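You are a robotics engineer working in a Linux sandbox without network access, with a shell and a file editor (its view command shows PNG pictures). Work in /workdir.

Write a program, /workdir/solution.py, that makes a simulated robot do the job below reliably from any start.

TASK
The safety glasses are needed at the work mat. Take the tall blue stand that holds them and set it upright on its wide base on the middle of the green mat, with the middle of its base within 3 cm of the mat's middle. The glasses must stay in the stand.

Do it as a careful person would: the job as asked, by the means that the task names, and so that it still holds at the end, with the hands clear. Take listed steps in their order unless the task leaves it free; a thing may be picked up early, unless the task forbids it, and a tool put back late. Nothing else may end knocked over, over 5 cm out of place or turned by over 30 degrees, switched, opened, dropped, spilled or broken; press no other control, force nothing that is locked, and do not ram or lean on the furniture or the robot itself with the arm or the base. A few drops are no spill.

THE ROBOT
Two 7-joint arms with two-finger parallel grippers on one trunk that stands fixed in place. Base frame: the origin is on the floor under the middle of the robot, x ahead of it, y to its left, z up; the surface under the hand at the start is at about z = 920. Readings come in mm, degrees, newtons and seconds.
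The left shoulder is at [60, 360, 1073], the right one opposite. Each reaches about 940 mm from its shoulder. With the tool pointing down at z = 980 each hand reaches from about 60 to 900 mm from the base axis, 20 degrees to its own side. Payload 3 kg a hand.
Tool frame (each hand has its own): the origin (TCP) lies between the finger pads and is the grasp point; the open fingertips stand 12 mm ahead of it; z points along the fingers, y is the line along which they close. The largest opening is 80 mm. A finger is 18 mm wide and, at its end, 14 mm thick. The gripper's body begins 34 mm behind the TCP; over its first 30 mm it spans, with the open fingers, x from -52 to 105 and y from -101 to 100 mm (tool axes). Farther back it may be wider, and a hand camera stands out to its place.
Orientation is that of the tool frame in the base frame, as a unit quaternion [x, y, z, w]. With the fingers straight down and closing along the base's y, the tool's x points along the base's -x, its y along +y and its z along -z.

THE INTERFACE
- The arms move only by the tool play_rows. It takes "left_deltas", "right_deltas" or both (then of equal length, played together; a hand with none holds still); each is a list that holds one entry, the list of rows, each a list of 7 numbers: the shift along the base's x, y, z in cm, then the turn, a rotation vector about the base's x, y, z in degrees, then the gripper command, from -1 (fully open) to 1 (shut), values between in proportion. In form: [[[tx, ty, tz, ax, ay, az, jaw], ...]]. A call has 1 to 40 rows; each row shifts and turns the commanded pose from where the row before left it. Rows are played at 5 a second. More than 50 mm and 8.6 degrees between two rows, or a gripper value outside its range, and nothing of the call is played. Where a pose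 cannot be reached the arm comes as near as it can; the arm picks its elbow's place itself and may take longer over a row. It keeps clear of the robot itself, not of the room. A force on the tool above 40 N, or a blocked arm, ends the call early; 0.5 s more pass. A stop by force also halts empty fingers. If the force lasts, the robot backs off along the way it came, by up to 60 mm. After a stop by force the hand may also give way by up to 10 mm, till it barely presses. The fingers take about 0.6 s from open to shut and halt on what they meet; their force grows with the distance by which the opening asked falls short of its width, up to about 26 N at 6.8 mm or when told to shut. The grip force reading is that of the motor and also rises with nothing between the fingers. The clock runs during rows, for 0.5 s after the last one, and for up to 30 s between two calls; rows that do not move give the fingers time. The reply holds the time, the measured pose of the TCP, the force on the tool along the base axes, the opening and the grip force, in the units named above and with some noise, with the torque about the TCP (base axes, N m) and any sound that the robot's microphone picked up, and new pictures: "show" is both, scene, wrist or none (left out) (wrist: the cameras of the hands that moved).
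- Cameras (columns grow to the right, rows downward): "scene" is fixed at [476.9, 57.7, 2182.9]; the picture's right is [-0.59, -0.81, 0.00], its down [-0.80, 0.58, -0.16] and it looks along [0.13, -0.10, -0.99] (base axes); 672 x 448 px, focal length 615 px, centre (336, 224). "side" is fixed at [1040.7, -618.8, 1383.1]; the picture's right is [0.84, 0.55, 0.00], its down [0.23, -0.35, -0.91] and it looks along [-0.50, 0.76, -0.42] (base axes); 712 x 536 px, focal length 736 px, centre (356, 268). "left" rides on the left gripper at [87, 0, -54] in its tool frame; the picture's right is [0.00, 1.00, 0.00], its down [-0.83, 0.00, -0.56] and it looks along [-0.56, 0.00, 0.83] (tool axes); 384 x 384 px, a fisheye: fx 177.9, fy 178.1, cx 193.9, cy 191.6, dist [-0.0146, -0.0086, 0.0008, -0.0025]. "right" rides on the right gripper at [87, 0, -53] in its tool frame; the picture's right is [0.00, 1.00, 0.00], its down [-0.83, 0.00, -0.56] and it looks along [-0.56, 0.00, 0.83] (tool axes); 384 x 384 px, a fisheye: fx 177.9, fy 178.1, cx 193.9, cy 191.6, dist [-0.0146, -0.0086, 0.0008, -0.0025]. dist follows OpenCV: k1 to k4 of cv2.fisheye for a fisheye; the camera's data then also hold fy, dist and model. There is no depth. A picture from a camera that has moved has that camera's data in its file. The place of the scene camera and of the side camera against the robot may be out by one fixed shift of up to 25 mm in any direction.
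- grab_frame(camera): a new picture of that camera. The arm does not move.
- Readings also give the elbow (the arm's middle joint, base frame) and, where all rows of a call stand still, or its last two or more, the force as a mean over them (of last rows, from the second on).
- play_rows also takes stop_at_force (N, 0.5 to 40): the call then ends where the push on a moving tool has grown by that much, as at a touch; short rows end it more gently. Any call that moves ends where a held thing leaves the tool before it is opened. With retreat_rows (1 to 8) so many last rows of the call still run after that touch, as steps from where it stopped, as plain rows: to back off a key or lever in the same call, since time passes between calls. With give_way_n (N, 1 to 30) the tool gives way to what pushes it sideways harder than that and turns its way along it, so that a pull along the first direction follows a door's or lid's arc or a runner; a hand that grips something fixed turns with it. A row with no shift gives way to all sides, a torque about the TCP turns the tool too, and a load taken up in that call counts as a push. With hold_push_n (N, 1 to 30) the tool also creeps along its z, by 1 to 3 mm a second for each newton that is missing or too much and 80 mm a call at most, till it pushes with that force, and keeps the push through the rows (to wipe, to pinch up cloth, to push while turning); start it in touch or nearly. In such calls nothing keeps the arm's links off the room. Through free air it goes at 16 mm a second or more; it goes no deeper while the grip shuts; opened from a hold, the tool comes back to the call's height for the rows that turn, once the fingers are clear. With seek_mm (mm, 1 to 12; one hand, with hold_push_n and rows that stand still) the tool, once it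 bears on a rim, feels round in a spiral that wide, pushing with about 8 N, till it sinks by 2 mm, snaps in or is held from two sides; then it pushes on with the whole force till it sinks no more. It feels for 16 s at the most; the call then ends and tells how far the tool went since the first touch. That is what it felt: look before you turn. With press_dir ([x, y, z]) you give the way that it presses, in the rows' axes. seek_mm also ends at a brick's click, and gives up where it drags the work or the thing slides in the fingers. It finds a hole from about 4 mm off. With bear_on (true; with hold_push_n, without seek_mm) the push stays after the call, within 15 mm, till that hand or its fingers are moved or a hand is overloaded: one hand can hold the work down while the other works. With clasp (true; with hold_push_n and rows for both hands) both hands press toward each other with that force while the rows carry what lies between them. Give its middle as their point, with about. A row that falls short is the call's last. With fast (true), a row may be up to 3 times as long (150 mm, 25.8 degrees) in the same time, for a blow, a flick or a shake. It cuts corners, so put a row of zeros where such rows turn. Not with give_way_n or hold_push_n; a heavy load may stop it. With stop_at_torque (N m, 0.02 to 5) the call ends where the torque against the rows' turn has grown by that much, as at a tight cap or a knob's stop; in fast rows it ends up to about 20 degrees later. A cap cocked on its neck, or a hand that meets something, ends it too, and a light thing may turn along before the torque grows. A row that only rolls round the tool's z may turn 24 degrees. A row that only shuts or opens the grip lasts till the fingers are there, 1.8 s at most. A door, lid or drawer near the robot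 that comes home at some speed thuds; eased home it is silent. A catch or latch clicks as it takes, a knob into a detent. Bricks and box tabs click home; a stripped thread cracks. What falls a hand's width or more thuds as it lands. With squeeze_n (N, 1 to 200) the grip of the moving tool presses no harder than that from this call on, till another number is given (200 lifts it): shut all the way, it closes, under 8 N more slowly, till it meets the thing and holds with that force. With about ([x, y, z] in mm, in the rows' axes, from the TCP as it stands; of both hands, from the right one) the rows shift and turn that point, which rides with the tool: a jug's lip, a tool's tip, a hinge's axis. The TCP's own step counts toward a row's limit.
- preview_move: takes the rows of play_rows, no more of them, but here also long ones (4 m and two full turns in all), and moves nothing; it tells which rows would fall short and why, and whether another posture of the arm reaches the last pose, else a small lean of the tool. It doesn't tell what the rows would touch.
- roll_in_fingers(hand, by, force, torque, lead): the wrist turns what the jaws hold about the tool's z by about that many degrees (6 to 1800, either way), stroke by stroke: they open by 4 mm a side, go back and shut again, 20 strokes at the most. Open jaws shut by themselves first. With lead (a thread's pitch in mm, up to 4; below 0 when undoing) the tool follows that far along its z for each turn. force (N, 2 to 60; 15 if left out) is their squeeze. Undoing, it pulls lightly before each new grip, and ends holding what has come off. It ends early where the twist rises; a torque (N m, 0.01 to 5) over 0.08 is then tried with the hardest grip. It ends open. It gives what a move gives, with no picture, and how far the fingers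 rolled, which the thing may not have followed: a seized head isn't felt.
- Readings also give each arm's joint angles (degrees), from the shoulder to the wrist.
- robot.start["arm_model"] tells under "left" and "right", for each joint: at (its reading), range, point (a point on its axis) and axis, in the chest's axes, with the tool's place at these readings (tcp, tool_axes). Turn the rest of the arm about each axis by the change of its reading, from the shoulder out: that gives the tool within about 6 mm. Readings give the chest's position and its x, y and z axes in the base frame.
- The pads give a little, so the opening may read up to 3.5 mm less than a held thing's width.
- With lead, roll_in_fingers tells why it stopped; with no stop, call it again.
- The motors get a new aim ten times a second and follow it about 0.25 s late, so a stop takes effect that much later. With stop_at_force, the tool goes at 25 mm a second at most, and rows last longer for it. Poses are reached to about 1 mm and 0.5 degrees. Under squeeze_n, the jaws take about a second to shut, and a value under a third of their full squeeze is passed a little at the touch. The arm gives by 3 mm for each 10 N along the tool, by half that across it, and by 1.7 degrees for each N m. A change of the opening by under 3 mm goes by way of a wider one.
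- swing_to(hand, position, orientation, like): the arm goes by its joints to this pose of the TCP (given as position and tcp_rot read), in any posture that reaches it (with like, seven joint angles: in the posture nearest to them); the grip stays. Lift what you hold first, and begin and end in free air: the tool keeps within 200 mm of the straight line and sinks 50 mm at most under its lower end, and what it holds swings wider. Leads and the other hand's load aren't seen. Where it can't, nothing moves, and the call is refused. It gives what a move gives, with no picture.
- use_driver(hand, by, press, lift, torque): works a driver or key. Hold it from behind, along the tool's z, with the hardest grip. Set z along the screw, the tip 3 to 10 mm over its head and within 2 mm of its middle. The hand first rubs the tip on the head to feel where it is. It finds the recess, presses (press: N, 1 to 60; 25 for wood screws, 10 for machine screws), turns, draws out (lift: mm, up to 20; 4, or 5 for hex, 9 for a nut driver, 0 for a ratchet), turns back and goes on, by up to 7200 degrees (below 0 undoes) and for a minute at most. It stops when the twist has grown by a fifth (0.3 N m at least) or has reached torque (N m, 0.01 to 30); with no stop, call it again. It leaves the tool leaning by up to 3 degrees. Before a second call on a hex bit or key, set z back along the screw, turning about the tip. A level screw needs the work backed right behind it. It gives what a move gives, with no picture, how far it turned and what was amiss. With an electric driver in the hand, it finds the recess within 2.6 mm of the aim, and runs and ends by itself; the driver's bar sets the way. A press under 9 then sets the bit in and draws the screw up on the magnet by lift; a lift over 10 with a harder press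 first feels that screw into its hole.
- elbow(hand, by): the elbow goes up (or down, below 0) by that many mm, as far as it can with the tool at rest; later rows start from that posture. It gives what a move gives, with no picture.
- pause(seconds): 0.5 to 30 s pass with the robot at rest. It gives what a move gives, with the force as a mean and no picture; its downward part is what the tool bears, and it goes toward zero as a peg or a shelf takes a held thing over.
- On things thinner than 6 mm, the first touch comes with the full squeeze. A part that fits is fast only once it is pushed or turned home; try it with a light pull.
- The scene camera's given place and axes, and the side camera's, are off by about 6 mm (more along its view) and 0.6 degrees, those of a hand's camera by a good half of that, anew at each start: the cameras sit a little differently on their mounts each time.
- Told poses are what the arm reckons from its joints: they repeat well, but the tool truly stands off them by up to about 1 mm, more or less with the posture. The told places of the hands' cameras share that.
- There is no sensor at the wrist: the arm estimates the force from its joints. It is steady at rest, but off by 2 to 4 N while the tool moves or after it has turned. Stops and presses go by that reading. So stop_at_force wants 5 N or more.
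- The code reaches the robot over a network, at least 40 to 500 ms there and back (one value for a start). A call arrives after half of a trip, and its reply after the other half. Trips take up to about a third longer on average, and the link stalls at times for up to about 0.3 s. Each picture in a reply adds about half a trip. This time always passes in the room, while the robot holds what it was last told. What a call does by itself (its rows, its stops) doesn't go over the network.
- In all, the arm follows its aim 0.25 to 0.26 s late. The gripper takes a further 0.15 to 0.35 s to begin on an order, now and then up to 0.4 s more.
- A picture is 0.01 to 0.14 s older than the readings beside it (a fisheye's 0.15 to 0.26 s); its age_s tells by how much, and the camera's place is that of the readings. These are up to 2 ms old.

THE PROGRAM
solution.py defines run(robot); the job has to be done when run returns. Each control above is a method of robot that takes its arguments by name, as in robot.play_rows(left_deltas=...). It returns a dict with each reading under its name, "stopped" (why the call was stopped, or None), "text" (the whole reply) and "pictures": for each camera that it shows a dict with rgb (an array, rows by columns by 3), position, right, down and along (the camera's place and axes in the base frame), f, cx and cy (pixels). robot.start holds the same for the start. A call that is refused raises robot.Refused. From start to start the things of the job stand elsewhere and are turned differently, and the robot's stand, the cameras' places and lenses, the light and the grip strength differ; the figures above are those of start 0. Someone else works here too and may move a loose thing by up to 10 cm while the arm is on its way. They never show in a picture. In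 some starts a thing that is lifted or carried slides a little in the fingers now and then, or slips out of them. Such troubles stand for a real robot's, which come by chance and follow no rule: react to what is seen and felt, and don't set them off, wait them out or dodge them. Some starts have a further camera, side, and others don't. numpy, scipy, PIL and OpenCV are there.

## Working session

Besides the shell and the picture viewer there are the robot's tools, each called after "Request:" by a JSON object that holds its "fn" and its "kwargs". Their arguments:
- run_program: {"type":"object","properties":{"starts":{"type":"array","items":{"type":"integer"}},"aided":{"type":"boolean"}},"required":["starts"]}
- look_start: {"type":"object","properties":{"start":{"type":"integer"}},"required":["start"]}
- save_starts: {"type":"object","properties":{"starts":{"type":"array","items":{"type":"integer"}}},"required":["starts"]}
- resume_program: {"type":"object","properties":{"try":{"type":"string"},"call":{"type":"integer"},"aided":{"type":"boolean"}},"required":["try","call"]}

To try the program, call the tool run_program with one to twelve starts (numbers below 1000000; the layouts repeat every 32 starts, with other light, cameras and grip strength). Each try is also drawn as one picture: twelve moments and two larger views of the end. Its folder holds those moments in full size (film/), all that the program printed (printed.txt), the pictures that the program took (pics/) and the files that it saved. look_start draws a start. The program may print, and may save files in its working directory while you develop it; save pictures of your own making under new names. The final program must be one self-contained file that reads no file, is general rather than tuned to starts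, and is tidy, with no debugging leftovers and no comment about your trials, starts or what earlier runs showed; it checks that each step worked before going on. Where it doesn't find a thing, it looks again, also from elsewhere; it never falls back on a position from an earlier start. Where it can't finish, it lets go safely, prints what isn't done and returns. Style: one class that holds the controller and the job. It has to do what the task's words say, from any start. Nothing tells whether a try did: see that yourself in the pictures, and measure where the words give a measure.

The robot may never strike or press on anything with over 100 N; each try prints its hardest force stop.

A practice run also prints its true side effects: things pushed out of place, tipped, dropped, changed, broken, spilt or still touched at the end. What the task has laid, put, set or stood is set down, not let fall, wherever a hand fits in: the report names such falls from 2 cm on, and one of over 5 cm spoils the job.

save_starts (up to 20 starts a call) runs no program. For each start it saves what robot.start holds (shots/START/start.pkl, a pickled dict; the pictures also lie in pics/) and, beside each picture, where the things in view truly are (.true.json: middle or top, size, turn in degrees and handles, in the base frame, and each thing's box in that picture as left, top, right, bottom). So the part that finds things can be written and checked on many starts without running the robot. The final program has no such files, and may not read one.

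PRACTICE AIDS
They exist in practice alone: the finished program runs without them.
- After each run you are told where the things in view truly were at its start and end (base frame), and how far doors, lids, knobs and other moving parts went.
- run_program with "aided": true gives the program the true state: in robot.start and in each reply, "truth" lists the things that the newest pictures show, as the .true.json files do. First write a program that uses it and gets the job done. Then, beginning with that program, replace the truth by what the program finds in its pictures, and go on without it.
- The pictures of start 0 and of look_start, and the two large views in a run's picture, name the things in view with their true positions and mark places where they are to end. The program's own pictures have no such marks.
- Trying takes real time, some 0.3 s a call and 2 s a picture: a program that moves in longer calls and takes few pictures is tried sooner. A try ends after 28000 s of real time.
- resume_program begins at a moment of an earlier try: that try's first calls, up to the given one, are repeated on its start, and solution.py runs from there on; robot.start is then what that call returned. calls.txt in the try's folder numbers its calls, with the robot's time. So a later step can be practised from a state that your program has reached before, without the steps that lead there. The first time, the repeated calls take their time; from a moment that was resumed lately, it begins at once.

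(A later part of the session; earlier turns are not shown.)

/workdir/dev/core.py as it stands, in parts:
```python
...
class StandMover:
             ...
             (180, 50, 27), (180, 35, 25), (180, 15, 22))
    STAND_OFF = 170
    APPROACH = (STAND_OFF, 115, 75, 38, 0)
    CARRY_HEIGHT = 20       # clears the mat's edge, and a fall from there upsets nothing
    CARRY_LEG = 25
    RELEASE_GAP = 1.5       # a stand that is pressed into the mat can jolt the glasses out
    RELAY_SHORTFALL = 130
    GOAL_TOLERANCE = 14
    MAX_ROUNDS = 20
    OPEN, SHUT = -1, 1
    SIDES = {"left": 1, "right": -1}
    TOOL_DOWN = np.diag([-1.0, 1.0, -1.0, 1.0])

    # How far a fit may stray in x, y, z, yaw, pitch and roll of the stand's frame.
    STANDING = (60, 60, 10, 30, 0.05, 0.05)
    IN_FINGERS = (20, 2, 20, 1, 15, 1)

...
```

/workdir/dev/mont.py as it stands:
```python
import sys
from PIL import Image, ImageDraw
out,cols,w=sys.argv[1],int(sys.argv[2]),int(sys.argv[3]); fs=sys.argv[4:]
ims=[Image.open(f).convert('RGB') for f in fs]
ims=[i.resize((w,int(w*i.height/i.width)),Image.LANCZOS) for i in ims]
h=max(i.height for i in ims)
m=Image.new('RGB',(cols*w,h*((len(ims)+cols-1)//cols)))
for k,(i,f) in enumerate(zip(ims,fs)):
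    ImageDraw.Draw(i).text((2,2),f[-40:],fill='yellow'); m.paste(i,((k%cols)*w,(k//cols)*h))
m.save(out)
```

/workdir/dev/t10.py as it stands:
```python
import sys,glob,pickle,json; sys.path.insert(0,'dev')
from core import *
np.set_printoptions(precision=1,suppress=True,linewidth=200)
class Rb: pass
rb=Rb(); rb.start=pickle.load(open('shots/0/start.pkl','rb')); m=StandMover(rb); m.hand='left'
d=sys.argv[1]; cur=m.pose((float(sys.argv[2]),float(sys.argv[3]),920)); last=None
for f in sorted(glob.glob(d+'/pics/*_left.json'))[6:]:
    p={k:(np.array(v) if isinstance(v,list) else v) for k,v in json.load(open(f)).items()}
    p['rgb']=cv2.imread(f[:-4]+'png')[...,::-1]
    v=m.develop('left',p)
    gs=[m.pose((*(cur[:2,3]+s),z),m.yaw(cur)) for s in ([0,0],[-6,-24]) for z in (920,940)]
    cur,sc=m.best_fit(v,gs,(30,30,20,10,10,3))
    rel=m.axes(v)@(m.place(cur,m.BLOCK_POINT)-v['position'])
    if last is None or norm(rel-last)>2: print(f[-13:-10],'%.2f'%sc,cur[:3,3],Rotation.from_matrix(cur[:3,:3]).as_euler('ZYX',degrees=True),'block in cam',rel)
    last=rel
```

```bash
cd /workdir && sed -i 's/MAX_ROUNDS = 20/MAX_ROUNDS = 30/' dev/core.py && cp dev/core.py solution.py && cp dev/core.py dev/final_v3.py && python3 -m py_compile solution.py && md5sum solution.py
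```

```text
d51d0d092c845cf7cfec1ccdf32f78ae  solution.py
```

Request:
{"fn": "run_program", "kwargs": {"starts": [70001,70004,70006,70009,70012,70014,70017,70019,70022,70024,70027,70030], "aided": false}}

```text
start 70001: the program ran to its end; ended at 71 s after 82 calls; force stops 0; side effects: none; picture: runs/030_start70001/film.png
truly, at the start (base frame, mm): glasses stand middle [893.0, 248.0, 1010.0], turned -90.0 degrees; silicone mat middle [586.0, -152.0, 921.0], its own corners [[435.0, 63.0, 921.0], [435.0, -362.0, 921.0], [734.0, -366.0, 921.0], [733.0, 59.0, 921.0]], 100% lying open
truly, at the end (base frame, mm): glasses stand middle [588.0, -156.0, 1012.0], turned -116.0 degrees; silicone mat middle [586.0, -152.0, 921.0], its own corners [[435.0, 63.0, 921.0], [435.0, -362.0, 921.0], [734.0, -366.0, 921.0], [733.0, 59.0, 921.0]], 100% lying open; safety glasses middle [578.0, -164.0, 998.0], turned -116.0 degrees; safety glasses right arm middle [577.0, -174.0, 997.0], turned to 0.0 degrees (shut 0.0, open 90.0); safety glasses left arm middle [583.0, -176.0, 998.0], turned to 0.0 degrees (shut 0.0, open 90.0)
truly, parts that move: safety glasses right arm turns from 0 (shut) to 90 (open) degrees: 0 at the start, 0 to 0 on the way, 0 at the end; safety glasses left arm turns from 0 (shut) to 90 (open) degrees: 0 at the start, 0 to 0 on the way, 0 at the end
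The stand is upright on the mat, 3 mm from its middle as measured.
Done: the glasses are in it and the hands are clear.

start 70004: the program ran to its end; ended at 82 s after 78 calls; force stops 0; side effects: none; picture: runs/030_start70004/film.png
truly, at the start (base frame, mm): glasses stand middle [773.0, 246.0, 1010.0], turned -90.0 degrees; silicone mat middle [636.0, -202.0, 921.0], its own corners [[485.0, 13.0, 921.0], [485.0, -412.0, 921.0], [784.0, -416.0, 921.0], [783.0, 9.0, 921.0]], 100% lying open; safety glasses middle [767.0, 234.0, 996.0], turned -90.0 degrees; safety glasses right arm middle [771.0, 225.0, 995.0], turned to 0.0 degrees (shut 0.0, open 90.0); safety glasses left arm middle [777.0, 225.0, 997.0], turned to 0.0 degrees (shut 0.0, open 90.0)
truly, at the end (base frame, mm): glasses stand middle [637.0, -206.0, 1012.0], turned -115.0 degrees; silicone mat middle [636.0, -202.0, 921.0], its own corners [[485.0, 13.0, 921.0], [485.0, -412.0, 921.0], [784.0, -416.0, 921.0], [783.0, 9.0, 921.0]], 100% lying open; safety glasses middle [626.0, -215.0, 998.0], turned -115.0 degrees; safety glasses right arm middle [626.0, -225.0, 997.0], turned to 0.0 degrees (shut 0.0, open 90.0); safety glasses left arm middle [632.0, -227.0, 998.0], turned to 0.0 degrees (shut 0.0, open 90.0)
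truly, parts that move: safety glasses right arm turns from 0 (shut) to 90 (open) degrees: 0 at the start, 0 to 0 on the way, 0 at the end; safety glasses left arm turns from 0 (shut) to 90 (open) degrees: 0 at the start, 0 to 0 on the way, 0 at the end; filament printer stop button slides from 0 (shut) to 2 (open) mm: -0 at the start, -0 to -0 on the way, -0 at the end
The stand is upright on the mat, 2 mm from its middle as measured.
Done: the glasses are in it and the hands are clear.

start 70006: the program ran to its end; ended at 67 s after 80 calls; force stops 0; side effects: none; picture: runs/030_start70006/film.png
truly, at the start (base frame, mm): glasses stand middle [773.0, 209.0, 1010.0], turned -90.0 degrees; silicone mat middle [636.0, -252.0, 921.0], its own corners [[485.0, -37.0, 921.0], [485.0, -462.0, 921.0], [784.0, -466.0, 921.0], [783.0, -41.0, 921.0]], 100% lying open; safety glasses middle [767.0, 197.0, 996.0], turned -90.0 degrees; safety glasses right arm middle [771.0, 188.0, 995.0], turned to 0.0 degrees (shut 0.0, open 90.0); safety glasses left arm middle [777.0, 188.0, 997.0], turned to 0.0 degrees (shut 0.0, open 90.0)
truly, at the end (base frame, mm): glasses stand middle [637.0, -259.0, 1012.0], turned -116.0 degrees; silicone mat middle [636.0, -252.0, 921.0], its own corners [[485.0, -37.0, 921.0], [485.0, -462.0, 921.0], [784.0, -466.0, 921.0], [783.0, -41.0, 921.0]], 100% lying open; safety glasses middle [627.0, -267.0, 998.0], turned -116.0 degrees; safety glasses right arm middle [627.0, -277.0, 997.0], turned to 0.0 degrees (shut 0.0, open 90.0); safety glasses left arm middle [632.0, -279.0, 998.0], turned to 0.0 degrees (shut 0.0, open 90.0)
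truly, parts that move: safety glasses right arm turns from 0 (shut) to 90 (open) degrees: 0 at the start, 0 to 0 on the way, 0 at the end; safety glasses left arm turns from 0 (shut) to 90 (open) degrees: 0 at the start, 0 to 0 on the way, 0 at the end; filament printer stop button slides from 0 (shut) to 2 (open) mm: -0 at the start, -0 to -0 on the way, -0 at the end
The stand is upright on the mat, 1 mm from its middle as measured.
Done: the glasses are in it and the hands are clear.

start 70009: the program ran to its end; ended at 67 s after 78 calls; force stops 0; side effects: none; picture: runs/030_start70009/film.png
truly, at the start (base frame, mm): glasses stand middle [787.0, 198.0, 1010.0], turned -90.0 degrees; silicone mat middle [586.0, -202.0, 921.0], its own corners [[435.0, 13.0, 921.0], [435.0, -412.0, 921.0], [734.0, -416.0, 921.0], [733.0, 9.0, 921.0]], 100% lying open; safety glasses middle [781.0, 186.0, 996.0], turned -90.0 degrees; safety glasses right arm middle [785.0, 177.0, 995.0], turned to 0.0 degrees (shut 0.0, open 90.0); safety glasses left arm middle [791.0, 177.0, 997.0], turned to 0.0 degrees (shut 0.0, open 90.0)
truly, at the end (base frame, mm): glasses stand middle [591.0, -209.0, 1012.0], turned -115.0 degrees; silicone mat middle [586.0, -202.0, 921.0], its own corners [[435.0, 13.0, 921.0], [435.0, -412.0, 921.0], [734.0, -416.0, 921.0], [733.0, 9.0, 921.0]], 100% lying open; safety glasses middle [581.0, -218.0, 998.0], turned -115.0 degrees; safety glasses right arm middle [581.0, -227.0, 997.0], turned to 0.0 degrees (shut 0.0, open 90.0); safety glasses left arm middle [587.0, -230.0, 998.0], turned to 0.0 degrees (shut 0.0, open 90.0)
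truly, parts that move: safety glasses right arm turns from 0 (shut) to 90 (open) degrees: 0 at the start, 0 to 0 on the way, 0 at the end; safety glasses left arm turns from 0 (shut) to 90 (open) degrees: 0 at the start, 0 to 0 on the way, 0 at the end
The stand is upright on the mat, 2 mm from its middle as measured.
Done: the glasses are in it and the hands are clear.

start 70012: the program ran to its end; ended at 78 s after 76 calls; force stops 0; side effects: none; picture: runs/030_start70012/film.png
truly, at the start (base frame, mm): glasses stand middle [778.0, 198.0, 1010.0], turned -90.0 degrees; silicone mat middle [586.0, -202.0, 921.0], its own corners [[435.0, 13.0, 921.0], [435.0, -412.0, 921.0], [734.0, -416.0, 921.0], [733.0, 9.0, 921.0]], 100% lying open; safety glasses middle [772.0, 186.0, 996.0], turned -90.0 degrees; safety glasses right arm middle [776.0, 177.0, 995.0], turned to 0.0 degrees (shut 0.0, open 90.0); safety glasses left arm middle [782.0, 177.0, 997.0], turned to 0.0 degrees (shut 0.0, open 90.0)
truly, at the end (base frame, mm): glasses stand middle [587.0, -205.0, 1012.0], turned -116.0 degrees; silicone mat middle [586.0, -202.0, 921.0], its own corners [[435.0, 13.0, 921.0], [435.0, -412.0, 921.0], [734.0, -416.0, 921.0], [733.0, 9.0, 921.0]], 100% lying open; safety glasses middle [577.0, -214.0, 998.0], turned -116.0 degrees; safety glasses right arm middle [577.0, -223.0, 997.0], turned to 0.0 degrees (shut 0.0, open 90.0); safety glasses left arm middle [582.0, -226.0, 998.0], turned to 0.0 degrees (shut 0.0, open 90.0)
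truly, parts that move: safety glasses right arm turns from 0 (shut) to 90 (open) degrees: 0 at the start, 0 to 0 on the way, 0 at the end; safety glasses left arm turns from 0 (shut) to 90 (open) degrees: 0 at the start, 0 to 0 on the way, 0 at the end
The stand is upright on the mat, 1 mm from its middle as measured.
Done: the glasses are in it and the hands are clear.

start 70014: the program ran to its end; ended at 93 s after 72 calls; force stops 0; side effects: none; picture: runs/030_start70014/film.png
truly, at the start (base frame, mm): glasses stand middle [542.0, 248.0, 1010.0], turned -90.0 degrees; silicone mat middle [586.0, -152.0, 921.0], its own corners [[435.0, 63.0, 921.0], [435.0, -362.0, 921.0], [734.0, -366.0, 921.0], [733.0, 59.0, 921.0]], 100% lying open; safety glasses middle [536.0, 236.0, 996.0], turned -90.0 degrees; safety glasses right arm middle [540.0, 227.0, 995.0], turned to 0.0 degrees (shut 0.0, open 90.0); safety glasses left arm middle [546.0, 227.0, 997.0], turned to 0.0 degrees (shut 0.0, open 90.0)
truly, at the end (base frame, mm): glasses stand middle [588.0, -147.0, 1012.0], turned -115.0 degrees; silicone mat middle [586.0, -152.0, 921.0], its own corners [[435.0, 63.0, 921.0], [435.0, -362.0, 921.0], [734.0, -366.0, 921.0], [733.0, 59.0, 921.0]], 100% lying open; safety glasses middle [577.0, -156.0, 998.0], turned -115.0 degrees; safety glasses right arm middle [577.0, -165.0, 997.0], turned to 0.0 degrees (shut 0.0, open 90.0); safety glasses left arm middle [583.0, -168.0, 998.0], turned to 0.0 degrees (shut 0.0, open 90.0)
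truly, parts that move: safety glasses right arm turns from 0 (shut) to 90 (open) degrees: 0 at the start, 0 to 0 on the way, 0 at the end; safety glasses left arm turns from 0 (shut) to 90 (open) degrees: 0 at the start, 0 to 0 on the way, 0 at the end
The stand is upright on the mat, 2 mm from its middle as measured.
Done: the glasses are in it and the hands are clear.

start 70017: the program ran to its end; ended at 93 s after 104 calls; force stops 0; side effects: none; picture: runs/030_start70017/film.png
truly, at the start (base frame, mm): glasses stand middle [773.0, 233.0, 1010.0], turned -90.0 degrees; silicone mat middle [636.0, -252.0, 921.0], its own corners [[485.0, -37.0, 921.0], [485.0, -462.0, 921.0], [784.0, -466.0, 921.0], [783.0, -41.0, 921.0]], 100% lying open; safety glasses middle [767.0, 221.0, 996.0], turned -90.0 degrees; safety glasses right arm middle [771.0, 212.0, 995.0], turned to 0.0 degrees (shut 0.0, open 90.0); safety glasses left arm middle [777.0, 212.0, 997.0], turned to 0.0 degrees (shut 0.0, open 90.0)
truly, at the end (base frame, mm): glasses stand middle [633.0, -252.0, 1012.0], turned -115.0 degrees; silicone mat middle [636.0, -252.0, 921.0], its own corners [[485.0, -37.0, 921.0], [485.0, -462.0, 921.0], [784.0, -466.0, 921.0], [783.0, -41.0, 921.0]], 100% lying open; safety glasses middle [622.0, -263.0, 998.0], turned -114.0 degrees; safety glasses right arm middle [622.0, -272.0, 997.0], turned to 0.0 degrees (shut 0.0, open 90.0); safety glasses left arm middle [627.0, -275.0, 998.0], turned to 0.0 degrees (shut 0.0, open 90.0)
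truly, parts that move: safety glasses right arm turns from 0 (shut) to 90 (open) degrees: 0 at the start, 0 to 0 on the way, 0 at the end; safety glasses left arm turns from 0 (shut) to 90 (open) degrees: 0 at the start, 0 to 0 on the way, 0 at the end; filament printer stop button slides from 0 (shut) to 2 (open) mm: -0 at the start, -0 to -0 on the way, -0 at the end; filament printer purge button slides from 0 (shut) to 2 (open) mm: -0 at the start, -0 to -0 on the way, -0 at the end
The stand slipped or was held up; setting it down to grip it anew.
The stand is upright on the mat, 2 mm from its middle as measured.
Done: the glasses are in it and the hands are clear.

start 70019: the program ran to its end; ended at 82 s after 86 calls; force stops 0; side effects: none; picture: runs/030_start70019/film.png
truly, at the start (base frame, mm): glasses stand middle [773.0, 295.0, 1010.0], turned -90.0 degrees; silicone mat middle [636.0, -252.0, 921.0], its own corners [[485.0, -37.0, 921.0], [485.0, -462.0, 921.0], [784.0, -466.0, 921.0], [783.0, -41.0, 921.0]], 100% lying open; safety glasses middle [767.0, 283.0, 996.0], turned -90.0 degrees; safety glasses right arm middle [771.0, 274.0, 995.0], turned to 0.0 degrees (shut 0.0, open 90.0); safety glasses left arm middle [777.0, 274.0, 997.0], turned to 0.0 degrees (shut 0.0, open 90.0)
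truly, at the end (base frame, mm): glasses stand middle [631.0, -260.0, 1012.0], turned -115.0 degrees; silicone mat middle [636.0, -252.0, 921.0], its own corners [[485.0, -37.0, 921.0], [485.0, -462.0, 921.0], [784.0, -466.0, 921.0], [783.0, -41.0, 921.0]], 100% lying open; safety glasses middle [621.0, -268.0, 998.0], turned -115.0 degrees; safety glasses right arm middle [621.0, -278.0, 997.0], turned to 0.0 degrees (shut 0.0, open 90.0); safety glasses left arm middle [626.0, -280.0, 998.0], turned to 0.0 degrees (shut 0.0, open 90.0)
truly, parts that move: safety glasses right arm turns from 0 (shut) to 90 (open) degrees: 0 at the start, 0 to 0 on the way, 0 at the end; safety glasses left arm turns from 0 (shut) to 90 (open) degrees: 0 at the start, 0 to 0 on the way, 0 at the end; filament printer stop button slides from 0 (shut) to 2 (open) mm: -0 at the start, -0 to -0 on the way, -0 at the end; filament printer purge button slides from 0 (shut) to 2 (open) mm: -0 at the start, -0 to -0 on the way, -0 at the end; filament printer print button slides from 0 (shut) to 2 (open) mm: -0 at the start, -0 to -0 on the way, -0 at the end; filament printer power button slides from 0 (shut) to 2 (open) mm: -0 at the start, -0 to -0 on the way, -0 at the end
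The stand is upright on the mat, 2 mm from its middle as measured.
Done: the glasses are in it and the hands are clear.

start 70022: the program ran to its end; ended at 87 s after 72 calls; force stops 0; side effects: none; picture: runs/030_start70022/film.png
truly, at the start (base frame, mm): glasses stand middle [654.0, 148.0, 1010.0], turned -90.0 degrees; silicone mat middle [636.0, -252.0, 921.0], its own corners [[485.0, -37.0, 921.0], [485.0, -462.0, 921.0], [784.0, -466.0, 921.0], [783.0, -41.0, 921.0]], 100% lying open; safety glasses middle [648.0, 136.0, 996.0], turned -90.0 degrees; safety glasses left arm middle [658.0, 127.0, 997.0], turned to 0.0 degrees (shut 0.0, open 90.0); safety glasses right arm middle [652.0, 127.0, 995.0], turned to 0.0 degrees (shut 0.0, open 90.0)
truly, at the end (base frame, mm): glasses stand middle [636.0, -245.0, 1012.0], turned -115.0 degrees; silicone mat middle [636.0, -252.0, 921.0], its own corners [[485.0, -37.0, 921.0], [485.0, -462.0, 921.0], [784.0, -466.0, 921.0], [783.0, -41.0, 921.0]], 100% lying open; safety glasses middle [626.0, -253.0, 998.0], turned -115.0 degrees; safety glasses right arm middle [626.0, -263.0, 997.0], turned to 0.0 degrees (shut 0.0, open 90.0); safety glasses left arm middle [631.0, -265.0, 998.0], turned to 0.0 degrees (shut 0.0, open 90.0)
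truly, parts that move: safety glasses left arm turns from 0 (shut) to 90 (open) degrees: 0 at the start, 0 to 0 on the way, 0 at the end; safety glasses right arm turns from 0 (shut) to 90 (open) degrees: 0 at the start, 0 to 0 on the way, 0 at the end
The stand is upright on the mat, 6 mm from its middle as measured.
Done: the glasses are in it and the hands are clear.

start 70024: the program ran to its end; ended at 75 s after 82 calls; force stops 0; side effects: none; picture: runs/030_start70024/film.png
truly, at the start (base frame, mm): glasses stand middle [945.0, 248.0, 1010.0], turned -90.0 degrees; silicone mat middle [636.0, -152.0, 921.0], its own corners [[485.0, 63.0, 921.0], [485.0, -362.0, 921.0], [784.0, -366.0, 921.0], [783.0, 59.0, 921.0]], 100% lying open; filament printer stop button middle [687.0, 734.0, 975.0], slid to -0.0 (shut 0.0, open 2.0); filament printer purge button middle [685.0, 766.0, 975.0], slid to -0.0 (shut 0.0, open 2.0); filament printer print button middle [683.0, 799.0, 975.0], slid to -0.0 (shut 0.0, open 2.0); filament printer power button middle [681.0, 832.0, 975.0], slid to -0.0 (shut 0.0, open 2.0)
truly, at the end (base frame, mm): glasses stand middle [639.0, -154.0, 1012.0], turned -115.0 degrees; silicone mat middle [636.0, -152.0, 921.0], its own corners [[485.0, 63.0, 921.0], [485.0, -362.0, 921.0], [784.0, -366.0, 921.0], [783.0, 59.0, 921.0]], 100% lying open; safety glasses middle [629.0, -163.0, 998.0], turned -115.0 degrees; safety glasses right arm middle [629.0, -173.0, 997.0], turned to 0.0 degrees (shut 0.0, open 90.0); safety glasses left arm middle [634.0, -175.0, 998.0], turned to 0.0 degrees (shut 0.0, open 90.0)
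truly, parts that move: filament printer stop button slides from 0 (shut) to 2 (open) mm: -0 at the start, -0 to -0 on the way, -0 at the end; filament printer purge button slides from 0 (shut) to 2 (open) mm: -0 at the start, -0 to -0 on the way, -0 at the end; filament printer print button slides from 0 (shut) to 2 (open) mm: -0 at the start, -0 to -0 on the way, -0 at the end; filament printer power button slides from 0 (shut) to 2 (open) mm: -0 at the start, -0 to -0 on the way, -0 at the end; safety glasses right arm turns from 0 (shut) to 90 (open) degrees: 0 at the start, 0 to 0 on the way, 0 at the end; safety glasses left arm turns from 0 (shut) to 90 (open) degrees: 0 at the start, 0 to 0 on the way, 0 at the end
The stand is upright on the mat, 2 mm from its middle as measured.
Done: the glasses are in it and the hands are clear.

start 70027: the program ran to its end; ended at 101 s after 78 calls; force stops 0; side effects: none; picture: runs/030_start70027/film.png
truly, at the start (base frame, mm): glasses stand middle [922.0, 198.0, 1010.0], turned -90.0 degrees; silicone mat middle [686.0, -202.0, 921.0], its own corners [[535.0, 13.0, 921.0], [535.0, -412.0, 921.0], [834.0, -416.0, 921.0], [833.0, 9.0, 921.0]], 100% lying open; safety glasses middle [916.0, 186.0, 996.0], turned -90.0 degrees; safety glasses right arm middle [920.0, 177.0, 995.0], turned to 0.0 degrees (shut 0.0, open 90.0); safety glasses left arm middle [926.0, 177.0, 997.0], turned to 0.0 degrees (shut 0.0, open 90.0)
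truly, at the end (base frame, mm): glasses stand middle [684.0, -207.0, 1012.0], turned -116.0 degrees; silicone mat middle [686.0, -202.0, 921.0], its own corners [[535.0, 13.0, 921.0], [535.0, -412.0, 921.0], [834.0, -416.0, 921.0], [833.0, 9.0, 921.0]], 100% lying open; safety glasses middle [673.0, -216.0, 998.0], turned -116.0 degrees; safety glasses right arm middle [673.0, -225.0, 997.0], turned to 0.0 degrees (shut 0.0, open 90.0); safety glasses left arm middle [679.0, -228.0, 998.0], turned to 0.0 degrees (shut 0.0, open 90.0)
truly, parts that move: safety glasses right arm turns from 0 (shut) to 90 (open) degrees: 0 at the start, 0 to 0 on the way, 0 at the end; safety glasses left arm turns from 0 (shut) to 90 (open) degrees: 0 at the start, 0 to 0 on the way, 0 at the end
The stand is upright on the mat, 1 mm from its middle as measured.
Done: the glasses are in it and the hands are clear.

start 70030: the program ran to its end; ended at 69 s after 80 calls; force stops 0; side effects: none; picture: runs/030_start70030/film.png
truly, at the start (base frame, mm): glasses stand middle [907.0, 148.0, 1010.0], turned -90.0 degrees; silicone mat middle [636.0, -252.0, 921.0], its own corners [[485.0, -37.0, 921.0], [485.0, -462.0, 921.0], [784.0, -466.0, 921.0], [783.0, -41.0, 921.0]], 100% lying open; safety glasses middle [901.0, 136.0, 996.0], turned -90.0 degrees; safety glasses right arm middle [905.0, 127.0, 995.0], turned to 0.0 degrees (shut 0.0, open 90.0); safety glasses left arm middle [911.0, 127.0, 997.0], turned to 0.0 degrees (shut 0.0, open 90.0)
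truly, at the end (base frame, mm): glasses stand middle [632.0, -256.0, 1012.0], turned -115.0 degrees; silicone mat middle [636.0, -252.0, 921.0], its own corners [[485.0, -37.0, 921.0], [485.0, -462.0, 921.0], [784.0, -466.0, 921.0], [783.0, -41.0, 921.0]], 100% lying open; safety glasses middle [622.0, -264.0, 998.0], turned -115.0 degrees; safety glasses right arm middle [622.0, -274.0, 997.0], turned to 0.0 degrees (shut 0.0, open 90.0); safety glasses left arm middle [627.0, -277.0, 998.0], turned to 0.0 degrees (shut 0.0, open 90.0)
truly, parts that move: safety glasses right arm turns from 0 (shut) to 90 (open) degrees: 0 at the start, 0 to 0 on the way, 0 at the end; safety glasses left arm turns from 0 (shut) to 90 (open) degrees: 0 at the start, 0 to 0 on the way, 0 at the end
The stand is upright on the mat, 3 mm from its middle as measured.
Done: the glasses are in it and the hands are clear.
```

```bash
cd /workdir && python3 dev/t10.py runs/030_start70017 773 233 | sed -n 5,10p; python3 dev/mont.py pics/d.png 6 200 $(for d in runs/030_*; do ls $d/pics/*_left.png | tail -1; done); cmp solution.py runs/030_start70030/solution.py && echo same-as-tested
```

```text
029 0.83 [772.  231.3 915.8] [ 0.5 -0.4  0.6] block in cam [ -3.9  15.3 120.9]
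032 0.77 [773.4 229.3 916.1] [-1.9 -0.3  0.2] block in cam [-4.5 36.8 91. ]
036 0.81 [785.7 233.6 917.8] [-0.5 -4.2  1.2] block in cam [-2.9 19.9 93.6]
039 0.88 [777.1 234.9 916.4] [1.3 1.8 0.8] block in cam [-2.2 15.8 91.8]
044 0.91 [778.4 236.4 915. ] [1.4 0.8 0.8] block in cam [ -1.4 -79.7 230.3]
048 0.88 [774.3 236.1 916.9] [1.2 6.2 0.8] block in cam [ -2.4 -59.5 242.7]
same-as-tested
```

View /workdir/pics/d.png

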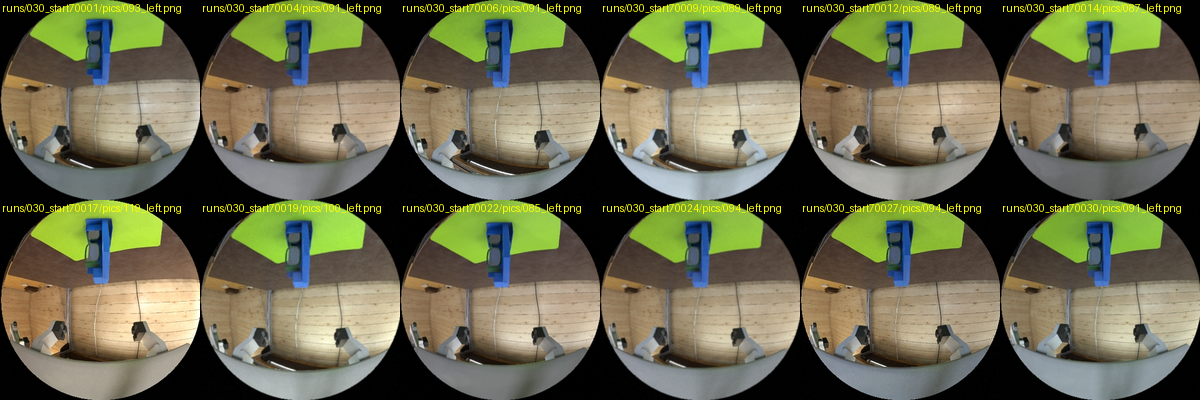

